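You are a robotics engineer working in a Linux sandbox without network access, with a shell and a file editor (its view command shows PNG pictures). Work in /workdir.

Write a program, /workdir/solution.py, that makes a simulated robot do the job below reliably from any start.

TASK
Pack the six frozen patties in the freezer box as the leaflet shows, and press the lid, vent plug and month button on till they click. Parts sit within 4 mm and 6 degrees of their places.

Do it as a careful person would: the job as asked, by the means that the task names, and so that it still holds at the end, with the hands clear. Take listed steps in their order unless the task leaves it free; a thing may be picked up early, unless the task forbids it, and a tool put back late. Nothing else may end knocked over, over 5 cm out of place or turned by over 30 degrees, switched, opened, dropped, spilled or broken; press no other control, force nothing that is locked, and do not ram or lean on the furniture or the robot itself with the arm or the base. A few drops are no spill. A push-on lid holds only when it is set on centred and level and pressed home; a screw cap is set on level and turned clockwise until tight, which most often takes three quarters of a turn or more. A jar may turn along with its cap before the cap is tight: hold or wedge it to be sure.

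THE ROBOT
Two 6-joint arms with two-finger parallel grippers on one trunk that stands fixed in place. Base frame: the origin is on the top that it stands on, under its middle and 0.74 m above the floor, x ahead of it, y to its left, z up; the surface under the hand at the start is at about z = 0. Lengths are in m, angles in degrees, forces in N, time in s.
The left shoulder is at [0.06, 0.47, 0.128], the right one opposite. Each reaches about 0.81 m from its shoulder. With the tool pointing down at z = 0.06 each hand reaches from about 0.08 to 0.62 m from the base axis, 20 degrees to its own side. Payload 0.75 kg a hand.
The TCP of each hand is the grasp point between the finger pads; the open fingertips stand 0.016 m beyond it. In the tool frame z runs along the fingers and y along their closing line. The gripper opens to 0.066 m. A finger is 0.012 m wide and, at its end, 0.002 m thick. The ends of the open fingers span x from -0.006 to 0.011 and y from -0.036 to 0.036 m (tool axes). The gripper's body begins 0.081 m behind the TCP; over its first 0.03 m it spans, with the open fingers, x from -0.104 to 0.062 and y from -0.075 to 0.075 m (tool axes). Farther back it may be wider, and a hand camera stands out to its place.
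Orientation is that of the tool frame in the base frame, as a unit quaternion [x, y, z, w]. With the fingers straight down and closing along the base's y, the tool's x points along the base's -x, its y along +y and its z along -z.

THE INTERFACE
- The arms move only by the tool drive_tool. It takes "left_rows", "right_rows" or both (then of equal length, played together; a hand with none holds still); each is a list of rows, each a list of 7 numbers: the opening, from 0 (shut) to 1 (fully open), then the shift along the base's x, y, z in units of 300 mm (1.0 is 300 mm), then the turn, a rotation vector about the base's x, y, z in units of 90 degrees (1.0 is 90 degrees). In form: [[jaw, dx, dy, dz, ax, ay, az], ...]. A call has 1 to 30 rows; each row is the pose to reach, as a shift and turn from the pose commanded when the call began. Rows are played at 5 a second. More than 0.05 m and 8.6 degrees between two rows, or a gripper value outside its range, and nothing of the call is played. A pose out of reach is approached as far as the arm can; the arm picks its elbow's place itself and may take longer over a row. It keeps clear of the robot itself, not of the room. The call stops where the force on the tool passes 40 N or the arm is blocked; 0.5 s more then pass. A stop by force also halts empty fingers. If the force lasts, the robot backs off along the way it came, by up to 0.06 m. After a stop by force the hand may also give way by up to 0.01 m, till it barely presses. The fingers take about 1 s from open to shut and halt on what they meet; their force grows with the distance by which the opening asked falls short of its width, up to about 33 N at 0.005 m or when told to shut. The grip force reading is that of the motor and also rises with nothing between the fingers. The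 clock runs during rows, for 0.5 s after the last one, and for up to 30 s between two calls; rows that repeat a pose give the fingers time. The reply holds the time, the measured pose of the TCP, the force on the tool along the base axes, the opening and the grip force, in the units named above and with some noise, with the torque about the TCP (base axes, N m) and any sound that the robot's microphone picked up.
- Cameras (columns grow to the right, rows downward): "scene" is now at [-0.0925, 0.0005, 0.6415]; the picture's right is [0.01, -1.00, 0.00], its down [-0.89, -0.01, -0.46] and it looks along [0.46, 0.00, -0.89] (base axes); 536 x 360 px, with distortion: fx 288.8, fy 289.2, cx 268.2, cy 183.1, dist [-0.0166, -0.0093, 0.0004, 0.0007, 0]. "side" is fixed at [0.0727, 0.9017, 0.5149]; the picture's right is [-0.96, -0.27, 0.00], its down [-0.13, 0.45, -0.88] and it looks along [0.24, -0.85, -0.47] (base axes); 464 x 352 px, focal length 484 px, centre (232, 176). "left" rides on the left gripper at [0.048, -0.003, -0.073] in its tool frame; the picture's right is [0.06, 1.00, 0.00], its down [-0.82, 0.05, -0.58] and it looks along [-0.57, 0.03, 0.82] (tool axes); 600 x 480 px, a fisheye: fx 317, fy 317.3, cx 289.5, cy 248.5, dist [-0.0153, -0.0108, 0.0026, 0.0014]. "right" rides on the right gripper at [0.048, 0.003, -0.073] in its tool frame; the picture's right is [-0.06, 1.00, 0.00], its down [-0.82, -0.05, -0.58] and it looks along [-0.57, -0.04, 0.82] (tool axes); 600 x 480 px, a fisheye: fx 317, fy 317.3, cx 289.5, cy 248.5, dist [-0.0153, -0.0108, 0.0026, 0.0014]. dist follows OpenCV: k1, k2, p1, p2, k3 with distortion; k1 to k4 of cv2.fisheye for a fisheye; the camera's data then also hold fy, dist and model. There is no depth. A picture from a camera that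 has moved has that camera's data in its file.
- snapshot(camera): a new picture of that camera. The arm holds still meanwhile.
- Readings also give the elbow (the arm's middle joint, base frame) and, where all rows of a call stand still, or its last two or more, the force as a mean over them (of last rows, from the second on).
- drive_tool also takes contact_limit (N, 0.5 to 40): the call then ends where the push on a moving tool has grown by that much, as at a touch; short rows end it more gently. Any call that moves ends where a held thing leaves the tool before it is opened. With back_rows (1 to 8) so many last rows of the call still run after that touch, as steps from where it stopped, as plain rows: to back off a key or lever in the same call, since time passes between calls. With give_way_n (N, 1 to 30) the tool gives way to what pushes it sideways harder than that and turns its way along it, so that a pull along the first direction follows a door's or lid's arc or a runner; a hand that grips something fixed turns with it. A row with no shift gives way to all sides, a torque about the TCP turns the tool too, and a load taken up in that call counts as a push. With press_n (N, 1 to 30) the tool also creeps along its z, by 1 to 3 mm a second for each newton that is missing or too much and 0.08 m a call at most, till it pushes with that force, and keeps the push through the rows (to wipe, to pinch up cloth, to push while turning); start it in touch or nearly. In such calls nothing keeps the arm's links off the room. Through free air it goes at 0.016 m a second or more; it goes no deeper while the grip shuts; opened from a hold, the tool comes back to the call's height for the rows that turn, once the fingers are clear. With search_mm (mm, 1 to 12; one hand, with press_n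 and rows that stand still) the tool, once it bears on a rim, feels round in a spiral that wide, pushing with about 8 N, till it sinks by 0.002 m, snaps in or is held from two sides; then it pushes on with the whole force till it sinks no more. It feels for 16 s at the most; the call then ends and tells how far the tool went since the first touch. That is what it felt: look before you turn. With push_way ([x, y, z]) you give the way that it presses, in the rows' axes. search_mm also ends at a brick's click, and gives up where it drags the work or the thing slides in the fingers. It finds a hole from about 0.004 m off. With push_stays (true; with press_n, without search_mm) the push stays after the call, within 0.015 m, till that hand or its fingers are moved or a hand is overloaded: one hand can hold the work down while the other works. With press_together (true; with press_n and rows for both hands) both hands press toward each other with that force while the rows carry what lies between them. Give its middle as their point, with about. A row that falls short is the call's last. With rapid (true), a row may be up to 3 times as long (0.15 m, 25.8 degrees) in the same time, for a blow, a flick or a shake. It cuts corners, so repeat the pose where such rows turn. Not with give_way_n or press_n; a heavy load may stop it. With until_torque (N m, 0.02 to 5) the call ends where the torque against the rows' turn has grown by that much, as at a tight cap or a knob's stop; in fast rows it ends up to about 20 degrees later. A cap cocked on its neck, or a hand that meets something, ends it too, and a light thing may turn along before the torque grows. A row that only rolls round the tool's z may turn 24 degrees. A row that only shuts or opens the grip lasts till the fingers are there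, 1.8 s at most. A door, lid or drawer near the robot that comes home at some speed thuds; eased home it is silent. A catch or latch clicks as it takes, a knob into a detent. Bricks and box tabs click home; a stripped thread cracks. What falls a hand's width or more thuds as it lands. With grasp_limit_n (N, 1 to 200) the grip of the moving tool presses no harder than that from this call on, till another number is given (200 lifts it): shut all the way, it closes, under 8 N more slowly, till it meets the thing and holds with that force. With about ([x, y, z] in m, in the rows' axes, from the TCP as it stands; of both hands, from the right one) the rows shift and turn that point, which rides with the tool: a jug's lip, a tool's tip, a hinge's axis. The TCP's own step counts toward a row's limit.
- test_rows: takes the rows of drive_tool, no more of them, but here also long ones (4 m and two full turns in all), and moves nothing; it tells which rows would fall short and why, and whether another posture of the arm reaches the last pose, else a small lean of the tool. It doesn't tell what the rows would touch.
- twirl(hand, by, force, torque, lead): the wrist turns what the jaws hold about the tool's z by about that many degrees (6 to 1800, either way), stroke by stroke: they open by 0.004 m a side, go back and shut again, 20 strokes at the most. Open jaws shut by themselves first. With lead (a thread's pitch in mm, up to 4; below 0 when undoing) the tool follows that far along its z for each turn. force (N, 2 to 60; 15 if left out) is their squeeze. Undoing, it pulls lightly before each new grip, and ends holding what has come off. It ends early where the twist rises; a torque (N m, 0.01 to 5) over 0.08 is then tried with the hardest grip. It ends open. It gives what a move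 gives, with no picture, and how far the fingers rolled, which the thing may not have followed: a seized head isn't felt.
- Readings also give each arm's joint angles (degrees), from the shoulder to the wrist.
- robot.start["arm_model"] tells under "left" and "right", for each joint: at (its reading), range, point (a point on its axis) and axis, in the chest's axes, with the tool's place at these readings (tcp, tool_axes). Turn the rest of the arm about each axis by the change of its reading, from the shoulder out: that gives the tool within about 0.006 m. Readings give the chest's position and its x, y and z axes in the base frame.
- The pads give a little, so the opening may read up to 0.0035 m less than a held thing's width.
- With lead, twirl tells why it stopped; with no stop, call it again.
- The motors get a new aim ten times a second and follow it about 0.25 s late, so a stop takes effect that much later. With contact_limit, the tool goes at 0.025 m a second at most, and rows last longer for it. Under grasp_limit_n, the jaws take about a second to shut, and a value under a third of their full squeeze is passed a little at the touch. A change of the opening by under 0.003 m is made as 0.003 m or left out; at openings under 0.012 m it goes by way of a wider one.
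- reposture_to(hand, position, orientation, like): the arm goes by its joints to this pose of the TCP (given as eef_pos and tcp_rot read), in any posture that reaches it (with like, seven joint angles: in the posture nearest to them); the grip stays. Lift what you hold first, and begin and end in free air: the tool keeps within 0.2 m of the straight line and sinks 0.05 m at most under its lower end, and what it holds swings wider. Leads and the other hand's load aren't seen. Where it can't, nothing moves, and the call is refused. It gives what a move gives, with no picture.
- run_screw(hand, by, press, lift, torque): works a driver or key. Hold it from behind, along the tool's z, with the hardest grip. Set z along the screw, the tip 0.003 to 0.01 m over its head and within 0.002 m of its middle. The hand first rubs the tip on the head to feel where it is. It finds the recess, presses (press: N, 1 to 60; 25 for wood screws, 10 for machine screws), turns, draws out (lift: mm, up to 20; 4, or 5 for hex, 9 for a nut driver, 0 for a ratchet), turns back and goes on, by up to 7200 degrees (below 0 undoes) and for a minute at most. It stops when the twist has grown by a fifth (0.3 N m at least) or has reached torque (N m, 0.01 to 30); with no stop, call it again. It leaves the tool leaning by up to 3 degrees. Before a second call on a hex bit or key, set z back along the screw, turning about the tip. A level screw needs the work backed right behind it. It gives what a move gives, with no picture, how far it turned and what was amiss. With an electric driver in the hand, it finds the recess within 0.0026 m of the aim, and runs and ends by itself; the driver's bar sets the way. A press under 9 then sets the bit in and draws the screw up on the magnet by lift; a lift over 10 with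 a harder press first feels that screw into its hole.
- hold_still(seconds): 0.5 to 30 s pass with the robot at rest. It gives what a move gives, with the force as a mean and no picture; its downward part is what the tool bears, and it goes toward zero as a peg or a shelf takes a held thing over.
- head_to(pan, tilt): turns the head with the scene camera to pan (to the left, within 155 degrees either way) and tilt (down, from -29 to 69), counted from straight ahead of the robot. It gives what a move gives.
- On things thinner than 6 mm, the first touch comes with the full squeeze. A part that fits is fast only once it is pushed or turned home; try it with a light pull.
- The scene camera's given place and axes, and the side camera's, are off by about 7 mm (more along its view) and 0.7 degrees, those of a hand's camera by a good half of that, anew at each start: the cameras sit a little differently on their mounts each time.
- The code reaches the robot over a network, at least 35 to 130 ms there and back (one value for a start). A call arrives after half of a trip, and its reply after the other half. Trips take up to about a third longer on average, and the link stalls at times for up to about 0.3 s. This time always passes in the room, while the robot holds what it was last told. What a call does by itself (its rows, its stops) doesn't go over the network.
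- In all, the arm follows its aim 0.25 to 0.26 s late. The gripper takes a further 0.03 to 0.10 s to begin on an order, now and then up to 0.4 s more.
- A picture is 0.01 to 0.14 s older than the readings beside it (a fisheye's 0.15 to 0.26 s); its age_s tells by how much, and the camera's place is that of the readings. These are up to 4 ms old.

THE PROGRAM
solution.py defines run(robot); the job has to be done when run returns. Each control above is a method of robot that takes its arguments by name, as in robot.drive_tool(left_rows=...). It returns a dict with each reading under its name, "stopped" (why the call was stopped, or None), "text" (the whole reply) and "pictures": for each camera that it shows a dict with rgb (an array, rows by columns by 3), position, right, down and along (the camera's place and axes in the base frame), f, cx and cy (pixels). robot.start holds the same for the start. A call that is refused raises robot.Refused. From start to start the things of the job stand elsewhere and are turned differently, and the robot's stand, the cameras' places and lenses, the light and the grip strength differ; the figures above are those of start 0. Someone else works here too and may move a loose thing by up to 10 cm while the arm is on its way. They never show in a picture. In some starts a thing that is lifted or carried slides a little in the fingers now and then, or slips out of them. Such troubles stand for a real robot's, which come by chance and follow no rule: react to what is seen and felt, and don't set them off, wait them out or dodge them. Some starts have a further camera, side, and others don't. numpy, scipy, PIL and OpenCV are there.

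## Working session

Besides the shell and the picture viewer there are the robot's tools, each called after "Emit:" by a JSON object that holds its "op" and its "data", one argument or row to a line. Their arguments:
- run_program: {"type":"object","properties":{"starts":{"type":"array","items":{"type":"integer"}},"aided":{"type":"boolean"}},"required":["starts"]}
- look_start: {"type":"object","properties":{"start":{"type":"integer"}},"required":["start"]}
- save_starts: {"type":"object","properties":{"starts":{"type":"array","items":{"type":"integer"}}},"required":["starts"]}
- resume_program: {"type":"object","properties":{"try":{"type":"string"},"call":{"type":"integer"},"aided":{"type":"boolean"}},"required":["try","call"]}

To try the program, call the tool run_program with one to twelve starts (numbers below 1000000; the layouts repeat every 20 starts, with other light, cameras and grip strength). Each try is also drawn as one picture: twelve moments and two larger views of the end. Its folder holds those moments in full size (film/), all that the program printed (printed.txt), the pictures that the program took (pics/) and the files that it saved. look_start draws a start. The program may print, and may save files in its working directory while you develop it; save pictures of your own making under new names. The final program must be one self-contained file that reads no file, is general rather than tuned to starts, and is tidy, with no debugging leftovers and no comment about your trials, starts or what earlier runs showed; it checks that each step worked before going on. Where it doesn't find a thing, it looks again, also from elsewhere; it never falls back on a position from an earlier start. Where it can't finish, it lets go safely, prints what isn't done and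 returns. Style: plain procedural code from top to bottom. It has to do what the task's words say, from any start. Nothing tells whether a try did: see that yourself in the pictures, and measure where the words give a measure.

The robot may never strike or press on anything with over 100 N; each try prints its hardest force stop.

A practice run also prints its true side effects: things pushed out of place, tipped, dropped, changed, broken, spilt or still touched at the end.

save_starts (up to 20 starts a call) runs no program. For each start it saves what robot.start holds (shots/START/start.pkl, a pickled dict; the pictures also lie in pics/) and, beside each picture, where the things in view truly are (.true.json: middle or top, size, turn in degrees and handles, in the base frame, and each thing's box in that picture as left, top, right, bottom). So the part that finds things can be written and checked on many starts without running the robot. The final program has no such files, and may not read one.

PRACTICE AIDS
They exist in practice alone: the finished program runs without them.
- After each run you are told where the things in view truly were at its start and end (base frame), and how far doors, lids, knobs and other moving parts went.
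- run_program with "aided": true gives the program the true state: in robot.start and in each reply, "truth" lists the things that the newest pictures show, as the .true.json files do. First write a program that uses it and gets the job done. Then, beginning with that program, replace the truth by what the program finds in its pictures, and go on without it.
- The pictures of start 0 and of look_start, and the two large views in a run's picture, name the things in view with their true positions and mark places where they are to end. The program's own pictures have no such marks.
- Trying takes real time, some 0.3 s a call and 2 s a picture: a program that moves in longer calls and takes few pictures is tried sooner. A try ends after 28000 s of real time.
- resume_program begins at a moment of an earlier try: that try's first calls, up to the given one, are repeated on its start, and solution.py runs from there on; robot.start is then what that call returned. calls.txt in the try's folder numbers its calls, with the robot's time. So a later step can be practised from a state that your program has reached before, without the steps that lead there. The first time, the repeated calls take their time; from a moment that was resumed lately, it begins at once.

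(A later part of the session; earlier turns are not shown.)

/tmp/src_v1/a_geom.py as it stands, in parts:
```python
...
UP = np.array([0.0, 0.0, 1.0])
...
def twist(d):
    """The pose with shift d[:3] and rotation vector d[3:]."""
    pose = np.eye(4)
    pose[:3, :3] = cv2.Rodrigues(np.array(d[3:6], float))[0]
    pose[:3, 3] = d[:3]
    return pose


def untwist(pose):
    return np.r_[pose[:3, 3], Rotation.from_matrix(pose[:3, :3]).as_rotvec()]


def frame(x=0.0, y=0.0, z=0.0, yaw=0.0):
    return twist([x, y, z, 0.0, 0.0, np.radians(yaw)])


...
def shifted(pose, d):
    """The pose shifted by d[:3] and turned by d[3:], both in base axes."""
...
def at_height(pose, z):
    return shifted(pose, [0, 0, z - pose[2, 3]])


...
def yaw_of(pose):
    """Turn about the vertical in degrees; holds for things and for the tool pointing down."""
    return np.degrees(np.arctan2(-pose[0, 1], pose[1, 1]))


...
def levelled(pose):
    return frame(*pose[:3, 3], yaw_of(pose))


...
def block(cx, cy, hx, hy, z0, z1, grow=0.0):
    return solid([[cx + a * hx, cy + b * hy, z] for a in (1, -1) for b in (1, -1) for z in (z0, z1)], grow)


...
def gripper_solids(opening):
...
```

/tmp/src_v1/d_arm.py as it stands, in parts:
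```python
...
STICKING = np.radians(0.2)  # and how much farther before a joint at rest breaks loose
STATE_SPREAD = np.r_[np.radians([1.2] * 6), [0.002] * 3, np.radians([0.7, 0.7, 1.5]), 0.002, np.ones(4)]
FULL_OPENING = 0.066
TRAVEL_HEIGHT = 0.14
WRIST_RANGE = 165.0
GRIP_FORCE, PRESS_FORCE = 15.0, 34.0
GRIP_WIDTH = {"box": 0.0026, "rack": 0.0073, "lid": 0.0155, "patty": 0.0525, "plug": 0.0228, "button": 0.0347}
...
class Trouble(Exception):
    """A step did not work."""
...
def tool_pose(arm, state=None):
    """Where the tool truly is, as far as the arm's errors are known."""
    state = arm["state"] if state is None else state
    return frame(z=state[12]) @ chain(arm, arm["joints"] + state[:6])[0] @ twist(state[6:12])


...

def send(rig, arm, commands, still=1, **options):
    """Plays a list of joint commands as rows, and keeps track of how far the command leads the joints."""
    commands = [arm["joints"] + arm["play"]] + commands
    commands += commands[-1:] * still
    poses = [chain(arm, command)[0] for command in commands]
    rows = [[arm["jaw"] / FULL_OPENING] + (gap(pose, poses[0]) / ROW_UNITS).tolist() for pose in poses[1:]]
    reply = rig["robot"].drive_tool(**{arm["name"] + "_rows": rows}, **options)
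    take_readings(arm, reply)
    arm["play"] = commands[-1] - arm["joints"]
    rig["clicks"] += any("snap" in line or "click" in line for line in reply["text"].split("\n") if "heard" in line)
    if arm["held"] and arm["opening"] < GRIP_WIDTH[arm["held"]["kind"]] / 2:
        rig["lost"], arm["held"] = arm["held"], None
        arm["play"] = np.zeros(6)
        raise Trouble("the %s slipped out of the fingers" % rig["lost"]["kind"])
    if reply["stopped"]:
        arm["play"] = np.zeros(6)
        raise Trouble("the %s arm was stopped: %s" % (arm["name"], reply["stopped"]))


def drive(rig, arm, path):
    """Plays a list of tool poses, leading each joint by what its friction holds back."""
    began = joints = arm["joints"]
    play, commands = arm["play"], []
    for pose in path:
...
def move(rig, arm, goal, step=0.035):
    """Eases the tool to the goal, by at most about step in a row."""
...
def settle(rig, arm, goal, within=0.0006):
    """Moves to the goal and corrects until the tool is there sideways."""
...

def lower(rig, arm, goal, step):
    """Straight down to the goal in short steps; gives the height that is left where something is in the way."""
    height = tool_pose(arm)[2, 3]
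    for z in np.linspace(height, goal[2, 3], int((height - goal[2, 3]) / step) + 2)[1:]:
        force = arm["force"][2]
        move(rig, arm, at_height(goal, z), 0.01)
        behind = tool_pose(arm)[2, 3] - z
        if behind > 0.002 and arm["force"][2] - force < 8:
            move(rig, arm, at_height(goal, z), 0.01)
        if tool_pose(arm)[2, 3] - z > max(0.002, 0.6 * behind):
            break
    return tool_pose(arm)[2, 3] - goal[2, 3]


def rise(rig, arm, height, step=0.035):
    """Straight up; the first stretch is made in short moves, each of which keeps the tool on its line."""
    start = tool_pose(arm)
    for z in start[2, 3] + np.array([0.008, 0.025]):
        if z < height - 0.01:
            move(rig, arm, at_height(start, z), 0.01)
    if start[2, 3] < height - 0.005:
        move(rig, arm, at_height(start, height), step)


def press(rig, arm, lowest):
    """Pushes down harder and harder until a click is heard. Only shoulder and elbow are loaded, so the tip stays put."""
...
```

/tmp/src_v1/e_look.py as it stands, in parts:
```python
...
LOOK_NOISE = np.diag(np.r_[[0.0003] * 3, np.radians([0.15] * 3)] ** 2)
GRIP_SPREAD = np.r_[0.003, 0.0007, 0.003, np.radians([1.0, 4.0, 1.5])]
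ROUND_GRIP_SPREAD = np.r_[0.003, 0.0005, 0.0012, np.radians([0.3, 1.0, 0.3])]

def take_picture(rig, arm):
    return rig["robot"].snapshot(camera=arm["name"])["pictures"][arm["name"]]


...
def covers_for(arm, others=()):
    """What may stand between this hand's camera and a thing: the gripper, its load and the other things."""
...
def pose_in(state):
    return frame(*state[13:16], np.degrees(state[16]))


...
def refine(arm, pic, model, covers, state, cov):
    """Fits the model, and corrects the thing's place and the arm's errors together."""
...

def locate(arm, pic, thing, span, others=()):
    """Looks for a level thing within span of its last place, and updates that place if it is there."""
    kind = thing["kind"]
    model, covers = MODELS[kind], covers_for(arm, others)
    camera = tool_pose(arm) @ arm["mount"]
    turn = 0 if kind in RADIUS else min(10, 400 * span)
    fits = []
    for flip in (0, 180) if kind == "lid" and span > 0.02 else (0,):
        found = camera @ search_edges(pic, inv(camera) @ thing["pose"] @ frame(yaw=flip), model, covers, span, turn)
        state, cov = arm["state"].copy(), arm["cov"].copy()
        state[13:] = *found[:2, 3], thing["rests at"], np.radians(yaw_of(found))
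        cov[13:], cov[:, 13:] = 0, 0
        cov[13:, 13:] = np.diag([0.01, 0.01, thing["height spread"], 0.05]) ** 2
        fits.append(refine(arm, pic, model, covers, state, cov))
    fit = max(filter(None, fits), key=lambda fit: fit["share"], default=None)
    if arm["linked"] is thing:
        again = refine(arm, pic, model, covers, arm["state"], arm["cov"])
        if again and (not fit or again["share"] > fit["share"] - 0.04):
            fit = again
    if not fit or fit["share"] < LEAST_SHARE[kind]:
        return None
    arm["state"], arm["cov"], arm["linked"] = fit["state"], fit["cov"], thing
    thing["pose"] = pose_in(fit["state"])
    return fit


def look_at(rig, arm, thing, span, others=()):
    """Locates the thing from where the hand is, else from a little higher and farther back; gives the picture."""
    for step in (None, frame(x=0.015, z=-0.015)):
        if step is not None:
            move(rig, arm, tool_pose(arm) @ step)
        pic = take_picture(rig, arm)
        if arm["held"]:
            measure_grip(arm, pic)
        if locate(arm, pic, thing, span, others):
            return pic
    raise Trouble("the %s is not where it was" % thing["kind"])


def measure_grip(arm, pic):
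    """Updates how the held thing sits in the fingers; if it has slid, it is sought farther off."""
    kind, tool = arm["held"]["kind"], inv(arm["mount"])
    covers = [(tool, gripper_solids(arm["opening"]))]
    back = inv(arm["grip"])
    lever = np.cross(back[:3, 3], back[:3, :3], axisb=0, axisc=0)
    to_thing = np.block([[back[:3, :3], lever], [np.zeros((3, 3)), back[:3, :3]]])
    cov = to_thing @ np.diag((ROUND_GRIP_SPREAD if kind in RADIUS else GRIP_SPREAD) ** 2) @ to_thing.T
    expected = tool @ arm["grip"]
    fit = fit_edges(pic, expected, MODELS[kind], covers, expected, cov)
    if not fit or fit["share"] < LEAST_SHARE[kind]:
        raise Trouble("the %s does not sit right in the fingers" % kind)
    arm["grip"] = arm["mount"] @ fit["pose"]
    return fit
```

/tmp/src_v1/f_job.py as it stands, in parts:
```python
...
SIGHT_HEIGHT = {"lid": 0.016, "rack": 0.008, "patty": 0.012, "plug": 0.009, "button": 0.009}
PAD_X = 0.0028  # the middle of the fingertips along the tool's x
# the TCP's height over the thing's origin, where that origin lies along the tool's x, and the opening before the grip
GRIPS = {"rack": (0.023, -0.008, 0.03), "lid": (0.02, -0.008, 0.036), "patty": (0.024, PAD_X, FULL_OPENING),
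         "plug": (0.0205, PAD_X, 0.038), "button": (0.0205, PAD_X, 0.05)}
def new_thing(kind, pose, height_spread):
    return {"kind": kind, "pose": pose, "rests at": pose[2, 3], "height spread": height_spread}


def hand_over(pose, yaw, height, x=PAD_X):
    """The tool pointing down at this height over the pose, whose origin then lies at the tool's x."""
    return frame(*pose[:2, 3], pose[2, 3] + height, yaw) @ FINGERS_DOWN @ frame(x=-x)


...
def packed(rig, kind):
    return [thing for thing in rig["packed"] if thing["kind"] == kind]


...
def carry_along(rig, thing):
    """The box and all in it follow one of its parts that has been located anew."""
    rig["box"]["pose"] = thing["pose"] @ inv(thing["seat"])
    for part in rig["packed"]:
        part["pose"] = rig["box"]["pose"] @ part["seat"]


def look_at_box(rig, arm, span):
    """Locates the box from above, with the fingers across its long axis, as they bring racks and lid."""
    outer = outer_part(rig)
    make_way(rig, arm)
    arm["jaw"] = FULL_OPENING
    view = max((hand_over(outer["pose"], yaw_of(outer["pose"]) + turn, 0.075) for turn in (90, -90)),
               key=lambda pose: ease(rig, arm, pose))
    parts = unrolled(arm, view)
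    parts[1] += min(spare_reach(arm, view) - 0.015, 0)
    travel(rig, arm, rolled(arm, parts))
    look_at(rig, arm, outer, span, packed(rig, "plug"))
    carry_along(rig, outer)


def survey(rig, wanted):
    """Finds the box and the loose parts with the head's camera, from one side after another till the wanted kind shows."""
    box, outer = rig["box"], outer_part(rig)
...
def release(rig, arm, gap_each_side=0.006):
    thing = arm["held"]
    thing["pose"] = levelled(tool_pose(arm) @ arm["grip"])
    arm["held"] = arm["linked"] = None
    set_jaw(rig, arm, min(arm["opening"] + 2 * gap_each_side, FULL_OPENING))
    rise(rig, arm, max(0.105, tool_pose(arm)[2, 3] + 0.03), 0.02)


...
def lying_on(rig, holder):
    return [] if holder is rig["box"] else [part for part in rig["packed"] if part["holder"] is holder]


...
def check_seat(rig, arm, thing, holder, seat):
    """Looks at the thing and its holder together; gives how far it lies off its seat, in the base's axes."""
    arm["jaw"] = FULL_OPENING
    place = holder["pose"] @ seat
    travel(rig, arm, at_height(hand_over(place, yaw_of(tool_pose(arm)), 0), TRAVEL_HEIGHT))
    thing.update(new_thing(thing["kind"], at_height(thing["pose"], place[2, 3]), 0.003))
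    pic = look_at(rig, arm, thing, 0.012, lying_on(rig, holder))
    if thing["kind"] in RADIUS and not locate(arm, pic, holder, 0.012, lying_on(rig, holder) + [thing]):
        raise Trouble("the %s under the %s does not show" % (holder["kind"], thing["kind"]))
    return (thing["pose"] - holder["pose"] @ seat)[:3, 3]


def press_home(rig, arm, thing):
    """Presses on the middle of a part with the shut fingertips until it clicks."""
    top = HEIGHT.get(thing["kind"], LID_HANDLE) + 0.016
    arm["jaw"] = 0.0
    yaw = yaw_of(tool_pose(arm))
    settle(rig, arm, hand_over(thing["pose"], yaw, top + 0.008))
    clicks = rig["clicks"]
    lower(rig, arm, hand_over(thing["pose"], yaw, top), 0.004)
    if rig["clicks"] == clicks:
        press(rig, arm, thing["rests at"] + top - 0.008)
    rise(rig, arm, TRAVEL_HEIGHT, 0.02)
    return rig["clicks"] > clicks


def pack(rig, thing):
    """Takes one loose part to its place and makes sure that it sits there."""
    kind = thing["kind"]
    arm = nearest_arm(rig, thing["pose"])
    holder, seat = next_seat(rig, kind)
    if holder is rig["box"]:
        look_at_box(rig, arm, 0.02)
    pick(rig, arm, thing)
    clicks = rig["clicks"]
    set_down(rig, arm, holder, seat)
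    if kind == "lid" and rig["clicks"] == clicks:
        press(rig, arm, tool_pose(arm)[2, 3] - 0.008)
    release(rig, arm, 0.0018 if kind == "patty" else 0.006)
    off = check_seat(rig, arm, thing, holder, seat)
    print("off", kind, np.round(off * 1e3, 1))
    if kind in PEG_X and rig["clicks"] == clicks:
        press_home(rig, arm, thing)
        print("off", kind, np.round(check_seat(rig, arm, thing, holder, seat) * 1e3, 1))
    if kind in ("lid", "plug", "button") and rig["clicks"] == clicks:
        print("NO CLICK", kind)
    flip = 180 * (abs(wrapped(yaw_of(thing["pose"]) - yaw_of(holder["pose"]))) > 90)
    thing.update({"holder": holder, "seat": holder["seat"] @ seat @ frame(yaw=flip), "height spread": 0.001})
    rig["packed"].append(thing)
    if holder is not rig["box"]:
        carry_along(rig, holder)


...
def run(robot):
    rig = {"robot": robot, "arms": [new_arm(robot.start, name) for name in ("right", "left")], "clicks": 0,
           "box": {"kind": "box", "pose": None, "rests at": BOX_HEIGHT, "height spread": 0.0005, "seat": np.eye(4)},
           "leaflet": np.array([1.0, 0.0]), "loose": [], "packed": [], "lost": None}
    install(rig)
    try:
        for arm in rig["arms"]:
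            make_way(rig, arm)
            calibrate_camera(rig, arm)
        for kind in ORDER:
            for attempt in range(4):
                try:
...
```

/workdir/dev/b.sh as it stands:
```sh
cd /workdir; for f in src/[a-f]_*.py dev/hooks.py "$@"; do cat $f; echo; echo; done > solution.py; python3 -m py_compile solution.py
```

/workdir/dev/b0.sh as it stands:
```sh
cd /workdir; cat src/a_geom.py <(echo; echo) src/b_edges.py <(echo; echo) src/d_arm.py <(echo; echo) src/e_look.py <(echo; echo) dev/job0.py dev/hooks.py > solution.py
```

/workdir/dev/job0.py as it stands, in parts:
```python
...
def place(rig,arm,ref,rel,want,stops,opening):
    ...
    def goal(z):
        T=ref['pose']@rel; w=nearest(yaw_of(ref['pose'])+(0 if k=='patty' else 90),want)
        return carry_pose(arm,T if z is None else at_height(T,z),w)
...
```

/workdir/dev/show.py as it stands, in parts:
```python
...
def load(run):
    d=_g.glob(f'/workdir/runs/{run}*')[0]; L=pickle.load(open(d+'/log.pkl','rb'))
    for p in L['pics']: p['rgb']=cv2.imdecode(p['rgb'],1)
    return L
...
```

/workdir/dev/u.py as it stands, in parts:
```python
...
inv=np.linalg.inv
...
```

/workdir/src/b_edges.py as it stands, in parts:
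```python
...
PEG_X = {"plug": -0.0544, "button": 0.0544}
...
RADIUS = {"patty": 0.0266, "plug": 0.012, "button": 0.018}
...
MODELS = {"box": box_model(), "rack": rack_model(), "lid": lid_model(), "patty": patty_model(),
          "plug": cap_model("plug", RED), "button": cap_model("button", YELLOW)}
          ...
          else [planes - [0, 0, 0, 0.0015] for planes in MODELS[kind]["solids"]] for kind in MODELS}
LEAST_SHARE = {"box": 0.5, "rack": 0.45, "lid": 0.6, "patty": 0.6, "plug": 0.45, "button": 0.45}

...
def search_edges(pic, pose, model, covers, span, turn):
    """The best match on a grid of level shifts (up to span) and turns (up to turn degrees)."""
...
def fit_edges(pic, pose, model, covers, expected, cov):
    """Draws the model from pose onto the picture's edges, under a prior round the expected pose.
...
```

```bash
cd /workdir && python3 - <<'E'
def sub(f,a,b):
    s=open(f).read(); assert s.count(a)==1,(f,a,s.count(a)); open(f,'w').write(s.replace(a,b))
f='src/d_arm.py'
sub(f,'np.radians([1.2] * 6)','np.radians([1.2, 0.9, 0.9, 2.8, 1.8, 1.2])')
sub(f,'''    if arm["held"] and arm["opening"] < GRIP_WIDTH[arm["held"]["kind"]] / 2:
        rig["lost"], arm["held"] = arm["held"], None
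        arm["play"] = np.zeros(6)
        raise Trouble("the %s slipped out of the fingers" % rig["lost"]["kind"])
    if reply["stopped"]:
        arm["play"] = np.zeros(6)
        raise Trouble("the %s arm was stopped: %s" % (arm["name"], reply["stopped"]))
''','''    if reply["stopped"]:
        arm["play"] = np.zeros(6)
    thing = arm["held"]
    if thing and (arm["opening"] < GRIP_WIDTH[thing["kind"]] / 2 or "left the tool" in (reply["stopped"] or "")):
        let_go(arm)
        raise Trouble("the %s slipped out of the fingers" % thing["kind"])
    if reply["stopped"]:
        raise Trouble("the %s arm was %s" % (arm["name"], reply["stopped"]))
''')
sub(f,'''def send(rig''','''def let_go(arm):
    """Notes that the held thing has left the fingers, and where."""
    arm["held"]["pose"] = levelled(tool_pose(arm) @ arm["grip"])
    arm["held"] = arm["linked"] = None


def send(rig''')
s=open(f).read(); a=s.index('def lower'); b=s.index('def rise')
s=s[:a]+'''def lower(rig, arm, goal, step):
    """Straight down to the goal in short steps; gives the height that is left where something is in the way."""
    left, stalls = tool_pose(arm)[2, 3] - goal[2, 3], 0
    while left > 0.0015 and stalls < 2:
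        force, aim = arm["force"][2], left - left / np.ceil(left / step)
        move(rig, arm, shifted(goal, aim * UP), 0.01)
        before, left = left, tool_pose(arm)[2, 3] - goal[2, 3]
        stalls += (left > (before + aim) / 2) + 2 * (left > aim + 0.002 and arm["force"][2] > max(force, 0) + 8)
    return left


'''+s[b:]
open(f,'w').write(s)

f='src/e_look.py'
s=open(f).read(); a=s.index('def measure_grip')
s=s[:a]+'''def measure_grip(arm, pic):
    """Updates how the held thing sits in the fingers; if it has slid or swung, it is sought farther off."""
    kind, tool = arm["held"]["kind"], inv(arm["mount"])
    covers = [(tool, gripper_solids(arm["opening"]))]
    back = inv(arm["grip"])
    lever = np.cross(back[:3, 3], back[:3, :3], axisb=0, axisc=0)
    to_thing = np.block([[back[:3, :3], lever], [np.zeros((3, 3)), back[:3, :3]]])
    cov = to_thing @ np.diag((ROUND_GRIP_SPREAD if kind in RADIUS else GRIP_SPREAD) ** 2) @ to_thing.T
    pinch = frame(x=PAD_X, z=0.01)
    slides = [pinch @ twist([x, 0, z, 0, np.radians(pitch), 0]) @ inv(pinch)
              for x in (0, -0.006, 0.006) for z in (0, 0.005) for pitch in (0, -9, 9)]
    fits = []
    for slide in slides:
        expected = tool @ slide @ arm["grip"]
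        fits += filter(None, [fit_edges(pic, expected, MODELS[kind], covers, expected, cov)])
        if len(fits) == 1 and fits[0]["share"] > LEAST_SHARE[kind] + 0.1:
            break
    fit = max(fits, key=lambda fit: fit["share"] + 0.05 * (fit is fits[0]), default=None)
    if not fit or fit["share"] < LEAST_SHARE[kind]:
        raise Trouble("the %s does not sit right in the fingers" % kind)
    arm["grip"] = arm["mount"] @ fit["pose"]
    return fit
'''
s=s.replace('np.r_[0.003, 0.0005, 0.0012, np.radians([0.3, 1.0, 0.3])]','np.r_[0.003, 0.0005, 0.002, np.radians([0.3, 1.5, 0.3])]')
open(f,'w').write(s)
sub('src/d_arm.py','FULL_OPENING = 0.066\n','FULL_OPENING = 0.066\nPAD_X = 0.0028  # the middle of the fingertips along the tool\'s x\n')
sub('src/b_edges.py','"patty": 0.6, "plug": 0.45, "button": 0.45}','"patty": 0.75, "plug": 0.5, "button": 0.5}')

f='src/f_job.py'
sub(f,'PAD_X = 0.0028  # the middle of the fingertips along the tool\'s x\n','')
sub(f,'"rack": (0.023, -0.008, 0.03)','"rack": (0.026, -0.008, 0.022)')
sub(f,'''    thing = arm["held"]
    thing["pose"] = levelled(tool_pose(arm) @ arm["grip"])
    arm["held"] = arm["linked"] = None
''','''    let_go(arm)
''')
sub(f,'''    if holder is rig["box"]:
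        look_at_box(rig, arm, 0.02)
''','''    if holder is rig["box"] or arm is not rig["last arm"]:
        look_at_box(rig, arm, 0.045)
''')
sub(f,'''    look_at(rig, arm, outer, span, packed(rig, "plug"))
    carry_along(rig, outer)


def survey''','''    look_at(rig, arm, outer, span, packed(rig, "plug"))
    carry_along(rig, outer)
    rig["last arm"] = arm


def survey''')
sub(f,'''    thing.update(new_thing(thing["kind"], at_height(thing["pose"], place[2, 3]), 0.003))
    pic = look_at(rig, arm, thing, 0.012, lying_on(rig, holder))
    if thing["kind"] in RADIUS and not locate(arm, pic, holder, 0.012, lying_on(rig, holder) + [thing]):
        raise Trouble("the %s under the %s does not show" % (holder["kind"], thing["kind"]))
''','''    thing.update(new_thing(thing["kind"], at_height(thing["pose"], place[2, 3]), 0.001 if thing["kind"] in PEG_X else 0.003))
    pic = look_at(rig, arm, holder, 0.012, lying_on(rig, holder) + [thing] * (thing["kind"] in RADIUS)) if thing["kind"] != "lid" else take_picture(rig, arm)
    if not locate(arm, pic, thing, 0.012, lying_on(rig, holder)):
        raise Trouble("the %s is not at its seat" % thing["kind"])
''')
sub(f,'''    settle(rig, arm, hand_over(thing["pose"], yaw, top + 0.008))
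    clicks = rig["clicks"]
    lower(rig, arm, hand_over(thing["pose"], yaw, top), 0.004)
    if rig["clicks"] == clicks:
        press(rig, arm, thing["rests at"] + top - 0.008)
''','''    settle(rig, arm, hand_over(place, yaw, top + 0.011))
    clicks = rig["clicks"]
    lower(rig, arm, hand_over(place, yaw, top + 0.003), 0.004)
    if rig["clicks"] == clicks:
        press(rig, arm, place[2, 3] + top - 0.008)
''')
sub(f,'def press_home(rig, arm, thing):','def press_home(rig, arm, thing, place):')
sub(f,'press_home(rig, arm, thing)\n','press_home(rig, arm, thing, holder["pose"] @ seat)\n')
sub(f,'"lost": None}','"last arm": None}')
E
bash dev/b.sh; cat > dev/cap_range.py <<'E'
from show import *
import glob
rng=np.random.default_rng(1)
for r in sorted(glob.glob('/workdir/runs/01[12]*')):
    L=load(r.split('/')[-1]); f=[f for f in L['fits'] if f['what']=='box'][0]; p=L['pics'][f['pic']]
    arm,thing,span,others,k=pickle.loads(f['before']); arm['cov']=np.diag(STATE_SPREAD**2); locate(arm,p,thing,span); ref=inv(tool_pose(arm)@arm['mount'])@thing['pose']; good=arm['state'].copy(); gp=thing['pose']
    out=[]
    for d4,d5 in [(4,0),(-4,0),(7,0),(-7,0),(0,5),(0,-5),(6,4),(-6,4),(6,-4),(-6,-4)]:
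        arm,thing,span,others,k=pickle.loads(f['before']); arm['cov']=np.diag(STATE_SPREAD**2); arm['state']=good.copy(); arm['state'][3:5]+=np.radians([d4,d5]); thing['pose']=gp@frame(*rng.normal(size=2)*.008,0,rng.normal()*2)
        n=locate(arm,p,thing,span); e=untwist(inv(ref)@inv(tool_pose(arm)@arm['mount'])@thing['pose'])
        out.append('%.2f/%.1f'%(n['share'],np.degrees(norm(e[3:]))) if n else 'none')
    print(r[-12:],out)
E
python3 dev/cap_range.py
```

```text
s/011_start0 ['1.00/0.2', '1.00/0.1', '1.00/0.3', '1.00/0.3', '1.00/0.3', '1.00/0.4', '0.75/0.2', '1.00/0.2', '0.50/2.0', '1.00/0.5']
012_start101 ['0.92/1.8', '0.95/0.1', '0.91/1.8', '0.95/0.2', '0.95/0.7', '0.90/2.2', '0.65/2.5', '0.95/0.5', '0.90/2.2', '0.95/0.7']
012_start102 ['0.96/0.4', '0.96/0.0', '0.96/0.7', '0.96/0.2', '0.96/0.5', '0.96/0.2', '0.95/0.8', '0.96/0.3', '0.57/3.0', '0.96/0.4']
012_start103 ['0.91/0.5', '0.91/0.2', '0.90/0.8', '0.91/0.6', '0.90/0.4', '0.71/4.2', '0.90/0.4', '0.90/0.8', '0.70/5.0', '0.65/7.1']
012_start105 ['0.94/0.4', '0.93/0.6', '0.93/0.8', '0.89/0.9', '0.91/0.3', '0.95/0.6', '0.62/1.5', '0.89/1.0', '0.94/1.1', '0.92/0.8']
012_start107 ['0.84/0.5', '0.85/0.4', '0.85/0.5', '0.84/0.3', '0.85/1.0', '0.61/1.7', '0.84/1.0', '0.85/0.8', '0.85/0.2', '0.83/0.2']
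012_start119 ['0.94/0.1', '0.94/0.1', '0.94/0.3', '0.56/5.2', '0.65/1.3', '0.95/0.5', '0.94/0.4', '0.60/2.2', '0.94/0.6', '0.70/5.2']
```

```bash
cd /workdir && python3 - <<'E'
f='src/e_look.py'
s=open(f).read(); a=s.index('def locate'); b=s.index('def look_at')
s=s[:a]+'''def locate(arm, pic, thing, span, others=()):
    """Looks for a level thing within span of its last place, and updates that place if it is there."""
    kind = thing["kind"]
    model, covers = MODELS[kind], covers_for(arm, others)
    turn = 0 if kind in RADIUS else min(10, 400 * span)
    flips = (0, 180) if kind == "lid" and span > 0.02 else (0,)
    # As long as the wrist's errors are unknown, the search begins from several guesses at them.
    bends = np.radians([0, -2.5, 2.5, -5, 5]) if arm["cov"][3, 3] > np.radians(1.5) ** 2 else [0.0]
    fits = []
    for flip, pitch, roll in product(flips, bends, bends[:3]):
        state, cov = arm["state"].copy(), arm["cov"].copy()
        state[3:5] += pitch, 1.3 * roll
        camera = tool_pose(arm, state) @ arm["mount"]
        found = camera @ search_edges(pic, inv(camera) @ thing["pose"] @ frame(yaw=flip), model, covers, span, turn)
        state[13:] = *found[:2, 3], thing["rests at"], np.radians(yaw_of(found))
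        cov[13:], cov[:, 13:] = 0, 0
        cov[13:, 13:] = np.diag([0.01, 0.01, thing["height spread"], 0.05]) ** 2
        fits.append(refine(arm, pic, model, covers, state, cov))
    fit = max(filter(None, fits), key=lambda fit: fit["share"], default=None)
    if arm["linked"] is thing:
        again = refine(arm, pic, model, covers, arm["state"], arm["cov"])
        if again and (not fit or again["share"] > fit["share"] - 0.04):
            fit = again
    if not fit or fit["share"] < LEAST_SHARE[kind]:
        return None
    arm["state"], arm["cov"], arm["linked"] = fit["state"], fit["cov"] + STATE_DRIFT, thing
    thing["pose"] = pose_in(fit["state"])
    return fit


'''+s[b:]
s=s.replace('GRIP_SPREAD = np.r_[0.003, 0.0007','STATE_DRIFT = np.diag(np.r_[np.radians([0.05] * 6), np.zeros(11)] ** 2)\nGRIP_SPREAD = np.r_[0.003, 0.0007',1)
open(f,'w').write(s)
f='src/a_geom.py'
s=open(f).read(); s='from itertools import product\n\n'+s; open(f,'w').write(s)
E
time python3 dev/cap_range.py; bash dev/b.sh
```

```text
s/011_start0 ['1.00/0.3', '1.00/0.1', '1.00/0.3', '1.00/0.1', '1.00/0.6', '1.00/0.0', '1.00/0.8', '1.00/0.4', '1.00/0.1', '1.00/0.3']
012_start101 ['0.95/0.8', '0.95/0.4', '0.94/0.6', '0.95/0.9', '0.95/0.6', '0.95/0.1', '0.95/0.4', '0.95/1.0', '0.95/0.3', '0.95/0.2']
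012_start102 ['0.96/0.2', '0.96/0.3', '0.96/0.3', '0.96/0.8', '0.96/0.2', '0.96/0.9', '0.96/0.1', '0.96/0.4', '0.96/0.3', '0.96/0.9']
012_start103 ['0.92/0.2', '0.91/0.7', '0.92/0.1', '0.91/0.8', '0.91/0.3', '0.92/0.1', '0.91/0.2', '0.91/0.7', '0.92/0.2', '0.91/0.6']
012_start105 ['0.95/0.3', '0.95/0.3', '0.95/0.3', '0.94/0.4', '0.94/0.1', '0.95/0.4', '0.94/0.2', '0.93/0.6', '0.94/0.5', '0.95/0.3']
012_start107 ['0.85/0.5', '0.85/0.5', '0.85/0.5', '0.85/0.1', '0.86/1.0', '0.85/0.1', '0.85/1.0', '0.86/0.9', '0.85/0.5', '0.85/0.0']
012_start119 ['0.95/0.2', '0.95/0.1', '0.95/0.1', '0.94/0.3', '0.94/0.5', '0.95/0.2', '0.94/0.7', '0.94/0.4', '0.95/0.1', '0.95/0.1']
real	4m25.103s
user	4m24.845s
sys	0m1.975s
```

Emit:
{"op": "run_program", "data": {
  "starts": [102,103,105,119,104,106,108,109,110,113,117,118],
  "aided": true
}}

```text
start 102: the program ran to its end; ended at 1275 s after 731 calls; force stops 0; side effects: none; picture: runs/013_start102/film.png
truly, at the start (base frame, m): freezer box middle [0.209, 0.017, 0.037], turned -8.0 degrees; patty rack middle [0.295, 0.408, 0.015], turned -90.0 degrees; frozen patty middle [0.232, 0.269, 0.012], turned -90.0 degrees; frozen patty middle [0.332, 0.269, 0.012], turned 40.0 degrees; patty rack middle [0.432, 0.408, 0.015], turned -90.0 degrees; frozen patty middle [0.432, 0.269, 0.012], turned -20.0 degrees; frozen patty middle [0.232, -0.169, 0.012], turned 110.0 degrees; patty rack middle [0.291, -0.308, 0.015], turned -90.0 degrees; frozen patty middle [0.332, -0.169, 0.012], turned 50.0 degrees; frozen patty middle [0.432, -0.169, 0.012], turned -180.0 degrees; freezer box lid middle [0.43, -0.301, 0.019], turned -90.0 degrees; vent plug middle [0.134, 0.306, 0.007], turned 125.0 degrees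; month button middle [0.082, -0.28, 0.007], turned -146.0 degrees; red tray middle [0.332, -0.265, 0.006], turned -90.0 degrees; freezer box leaflet middle [0.593, 0.05, 0.133], turned -90.0 degrees; black tray middle [0.332, 0.365, 0.006], turned -90.0 degrees
truly, at the end (base frame, m): freezer box middle [0.204, 0.016, 0.037], turned -6.0 degrees; patty rack middle [0.204, 0.016, 0.015], turned 174.0 degrees; frozen patty middle [0.159, 0.022, 0.016], turned -39.0 degrees; frozen patty middle [0.248, 0.012, 0.016], turned 94.0 degrees; patty rack middle [0.204, 0.015, 0.037], turned 174.0 degrees; frozen patty middle [0.163, 0.019, 0.038], turned 62.0 degrees; frozen patty middle [0.246, 0.008, 0.038], turned 10.0 degrees; patty rack middle [0.204, 0.015, 0.059], turned -6.0 degrees; frozen patty middle [0.247, 0.01, 0.06], turned -31.0 degrees; frozen patty middle [0.159, 0.021, 0.06], turned 72.0 degrees; freezer box lid middle [0.204, 0.016, 0.08], turned -6.0 degrees; vent plug middle [0.15, 0.021, 0.085], turned 86.0 degrees; month button middle [0.258, 0.01, 0.085], turned -156.0 degrees; black tray middle [0.332, 0.365, 0.006], turned -90.0 degrees; napkin middle [0.324, 0.626, 0.025], its own corners [[0.361, 0.672, 0.001], [0.2, 0.643, 0.008], [0.355, 0.556, 0.036], [0.446, 0.581, 0.002]], 21% lying open; red tray middle [0.332, -0.265, 0.006], turned -90.0 degrees
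5.9  77.6] -10.5 moved [ 7.3 -5.2  0.4 -2.5] true [0.204, 0.015] z0.065 y-6.0 t0
  [107] button 0.76 n135 at [  83.  -283.3    1.3] 0.0 moved [-9.5 -3.3 -0.7  0. ] true [0.082, -0.28] z0.0 y-146.0 t0
  [108] button 0.81 n135 at [  82.5 -284.4    1.6] -0.0 moved [-0.5 -1.1  0.2 -0. ] true [0.082, -0.28] z0.0 y-146.0 t0
   > lower z 0.0221 miss [ 0.2 -0.4  0.1  0.   0.2 -0.3] F [0.8 0.9 4.5] -0.0001
   > grasp right yaw 90 wrist 7 room 0.070 opening 0.0352 
  [109] held button 0.72 n116 at [ 2.2 -0.1 19.6] change [-0.6 -0.1  0.6 -0.1 -0.8 -0. ]
  [110] held button 0.79 n116 at [ 2.3 -0.1 19.3] change [ 0.2  0.  -0.3 -0.   0.1 -0. ]
  [110] lid 1.00 n118 at [214.    6.2  77.3] -9.9 moved [-1.3  0.2 -0.3  0.6] true [0.204, 0.015] z0.065 y-6.0 t0
  [111] held button 0.75 n117 at [ 2.4 -0.1 19.2] change [ 0.1 -0.  -0.1 -0.   0.4 -0. ]
  [111] lid 1.00 n112 at [214.    6.1  77.3] -9.9 moved [-0.  -0.   0.1  0. ] true [0.204, 0.015] z0.065 y-6.0 t0
  [112] held button 0.75 n117 at [ 2.6 -0.1 19. ] change [ 0.1  0.  -0.1 -0.   0.4  0. ]
   > lower z 0.1000 miss [ 0.1 -1.5 -4.2 -0.3  0.4  0.5] F [2.9 5.4 8.4] 0.0042
  [113] held button 0.81 n117 at [ 2.4 -0.1 19.3] change [-0.1 -0.   0.2  0.  -0.4  0. ]
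  [113] lid 1.00 n120 at [213.9   6.1  77.3] -9.9 moved [-0. -0. -0.  0.] true [0.204, 0.015] z0.065 y-6.0 t0
  [114] held button 0.74 n117 at [ 2.5 -0.1 19.1] change [ 0.1 -0.  -0.2  0.   0.4  0. ]
  [114] lid 1.00 n113 at [214.    6.1  77.3] -9.9 moved [0.  0.1 0.  0. ] true [0.204, 0.015] z0.065 y-6.0 t0
  [115] held button 0.74 n117 at [ 2.6 -0.1 19. ] change [ 0.1 -0.  -0.1 -0.  -0.  -0. ]
   > lower z 0.1000 miss [-0.1 -0.  -3.  -0.1  0.   0.1] F [0.9 1.4 7.5] 0.003
   > lower z 0.0973 miss [-0.  -1.5 -3.4 -0.8  0.2 -0.2] F [ 4.   8.3 14.1] 0.0034
   > release opening 0.0471 
  [116] lid 1.00 n148 at [214.4   6.5  77.2] -9.7 moved [ 0.4  0.4 -0.1  0.2] true [0.204, 0.016] z0.065 y-6.0 t0
  [116] button 0.74 n135 at [268.1  -2.8  79. ] -9.7 moved [ 0.5 -1.3  1.7  0. ] true [0.258, 0.01] z0.079 y-156.0 t0
off button [ 0.1 -0.1  1.7]
   > lower z 0.1107 miss [ 0.6  0.4  0.2 -0.  -0.2 -0.4] F [4.2 7.7 2.2] -0.0002
SOUND [1259.8, 724] heard: snap
   > press 1 2 7 10 8 10 8 12 11 15 15 -0 True
  [117] lid 1.00 n149 at [214.1   6.6  76.3] -9.6 moved [-0.3  0.1 -0.9  0.1] true [0.204, 0.016] z0.065 y-6.0 t0
  [117] button 0.75 n135 at [267.6  -3.   78. ] -9.7 moved [-0.5 -0.1  0.8 -0. ] true [0.258, 0.01] z0.077 y-156.0 t0
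off button [-0.2 -0.5  1.7]
END [1274.9, 731]

start 103: the program ran to its end; ended at 1442 s after 753 calls; force stops 0; side effects: none; picture: runs/013_start103/film.png
truly, at the start (base frame, m): freezer box middle [0.265, 0.182, 0.037], turned 43.0 degrees; patty rack middle [0.294, 0.504, 0.015], turned -90.0 degrees; frozen patty middle [0.232, 0.365, 0.012], turned -90.0 degrees; frozen patty middle [0.332, 0.366, 0.012], turned 40.0 degrees; patty rack middle [0.431, 0.505, 0.015], turned -90.0 degrees; frozen patty middle [0.432, 0.366, 0.012], turned -20.0 degrees; frozen patty middle [0.233, -0.073, 0.012], turned 110.0 degrees; patty rack middle [0.293, -0.212, 0.015], turned -90.0 degrees; frozen patty middle [0.333, -0.072, 0.012], turned 50.0 degrees; frozen patty middle [0.433, -0.072, 0.012], turned -180.0 degrees; freezer box lid middle [0.432, -0.204, 0.019], turned -90.0 degrees; vent plug middle [0.204, 0.421, 0.011], turned -54.0 degrees; month button middle [0.192, -0.256, 0.011], turned -129.0 degrees; red tray middle [0.334, -0.169, 0.006], turned -90.0 degrees; freezer box leaflet middle [0.594, 0.148, 0.133], turned -90.0 degrees; black tray middle [0.331, 0.462, 0.006], turned -90.0 degrees
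truly, at the end (base frame, m): freezer box middle [0.193, 0.042, 0.037], turned -1.0 degrees; patty rack middle [0.192, 0.041, 0.015], turned 179.0 degrees; frozen patty middle [0.144, 0.043, 0.016], turned -27.0 degrees; frozen patty middle [0.236, 0.042, 0.016], turned 127.0 degrees; patty rack middle [0.193, 0.041, 0.037], turned 179.0 degrees; frozen patty middle [0.149, 0.042, 0.038], turned 71.0 degrees; patty rack middle [0.193, 0.042, 0.059], turned -1.0 degrees; frozen patty middle [0.237, 0.041, 0.06], turned -28.0 degrees; frozen patty middle [0.15, 0.044, 0.06], turned -125.0 degrees; freezer box lid middle [0.193, 0.042, 0.08], turned -1.0 degrees; vent plug middle [0.139, 0.043, 0.084], turned -125.0 degrees; month button middle [0.196, -0.257, 0.011], turned -125.0 degrees; black tray middle [0.331, 0.462, 0.006], turned -90.0 degrees; napkin middle [0.324, 0.726, 0.025], its own corners [[0.362, 0.771, 0.001], [0.201, 0.743, 0.008], [0.355, 0.656, 0.036], [0.446, 0.681, 0.002]], 21% lying open; red tray middle [0.339, -0.167, 0.006], turned -89.0 degrees
9.0 t0
  [107] button 0.83 n135 at [ 199.1 -263.2    3.7] 0.0 moved [-0.9 -0.2  1.1  0. ] true [0.192, -0.256] z0.004 y-129.0 t0
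   > lower z 0.0242 miss [ 0.5  0.7  0.9 -0.1  0.1 -0. ] F [-0.1  1.1  5.2] -0.0009
TROUBLE the fingers missed the button
===== survey [1243.1, 677] 
  [108] scene
  [109] lid 0.96 n160 at [193.5  40.6  76.7] -0.2 moved [-4.  -6.9 -0.4 -0.2] true [0.193, 0.042] z0.065 y-1.0 t0
   > survey leaflet [0.508 0.156] button[ 198 -255] 
===== pack [1258.3, 683] ('button', [0.198, -0.255])
  [110] lid 0.98 n169 at [209.4  33.6  77.3] -1.7 moved [16.  -7.1  0.6 -1.5] true [0.193, 0.042] z0.065 y-1.0 t0
  [111] button 0.81 n134 at [ 200.1 -264.9    3. ] -0.0 moved [ 2.6 -9.9  1.  -0. ] true [0.193, -0.256] z0.004 y-127.0 t0
  [112] button 0.90 n135 at [ 199.2 -264.7    3.5] -0.0 moved [-0.9  0.2  0.5 -0. ] true [0.193, -0.256] z0.004 y-127.0 t0
   > lower z 0.0240 miss [-0.6  0.7 -0.6 -0.   0.   0.3] F [1.1 1.2 5.4] 0.0006
TROUBLE the fingers missed the button
===== survey [1308.0, 702] 
  [113] scene
  [114] lid 0.96 n162 at [193.4  40.6  76.6] -0.2 moved [-4.1 -6.9 -0.4 -0.2] true [0.193, 0.042] z0.065 y-1.0 t0
   > survey leaflet [0.508 0.156] button[ 200 -255] 
===== pack [1323.0, 708] ('button', [0.2, -0.255])
  [115] lid 0.99 n169 at [209.4  32.9  76.9] -1.9 moved [16.  -7.7  0.3 -1.7] true [0.193, 0.042] z0.065 y-1.0 t0
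  [116] button 0.82 n134 at [ 201.1 -266.2    3.2] -0.0 moved [  1.1 -11.2   1.2  -0. ] true [0.195, -0.257] z0.004 y-125.0 t0
  [117] button 0.87 n135 at [ 200.5 -266.     3.3] -0.0 moved [-0.6  0.2  0.1 -0. ] true [0.195, -0.257] z0.004 y-125.0 t0
   > lower z 0.0238 miss [ 0.7  0.4  0.4 -0.  -0.1 -0.4] F [0.1 0.  5. ] -0.0004
TROUBLE the fingers missed the button
===== survey [1372.7, 727] 
  [118] scene
  [119] lid 0.96 n163 at [193.3  40.5  76.7] -0.2 moved [-4.2 -7.  -0.4 -0.2] true [0.193, 0.042] z0.065 y-1.0 t0
   > survey leaflet [0.508 0.153] button[ 200 -258] 
===== pack [1387.8, 733] ('button', [0.2, -0.258])
  [120] lid 0.98 n170 at [209.3  32.5  77. ] -1.9 moved [15.9 -8.   0.3 -1.7] true [0.193, 0.042] z0.065 y-1.0 t0
  [121] button 0.79 n134 at [ 201.4 -266.6    2.8] 0.0 moved [ 1.4 -9.1  0.8  0. ] true [0.195, -0.257] z0.004 y-125.0 t0
  [122] button 0.86 n134 at [ 201.  -266.5    3.1] -0.0 moved [-0.4  0.   0.2 -0. ] true [0.195, -0.257] z0.004 y-125.0 t0
   > lower z 0.0236 miss [ 0.7  0.4 -0.1  0.   0.   0. ] F [-1.   1.7  5. ] 0.0001
TROUBLE the fingers missed the button
GAVE UP
END [1442.3, 753]

start 105: the program ran to its end; ended at 899 s after 474 calls; force stops 0; side effects: none; picture: runs/013_start105/film.png
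truly, at the start (base frame, m): freezer box middle [0.234, 0.168, 0.037], turned -174.0 degrees; patty rack middle [0.345, 0.508, 0.015], turned -90.0 degrees; frozen patty middle [0.282, 0.369, 0.012], turned -90.0 degrees; frozen patty middle [0.382, 0.369, 0.012], turned 40.0 degrees; patty rack middle [0.482, 0.508, 0.015], turned -90.0 degrees; frozen patty middle [0.482, 0.369, 0.012], turned -20.0 degrees; frozen patty middle [0.282, -0.069, 0.012], turned 110.0 degrees; patty rack middle [0.341, -0.208, 0.015], turned -90.0 degrees; frozen patty middle [0.382, -0.069, 0.012], turned 50.0 degrees; frozen patty middle [0.482, -0.069, 0.012], turned -180.0 degrees; freezer box lid middle [0.48, -0.201, 0.019], turned -90.0 degrees; vent plug middle [0.163, 0.552, 0.007], turned -19.0 degrees; month button middle [0.106, -0.093, 0.007], turned 158.0 degrees; red tray middle [0.382, -0.165, 0.006], turned -90.0 degrees; freezer box leaflet middle [0.643, 0.15, 0.133], turned -90.0 degrees; black tray middle [0.382, 0.465, 0.006], turned -90.0 degrees
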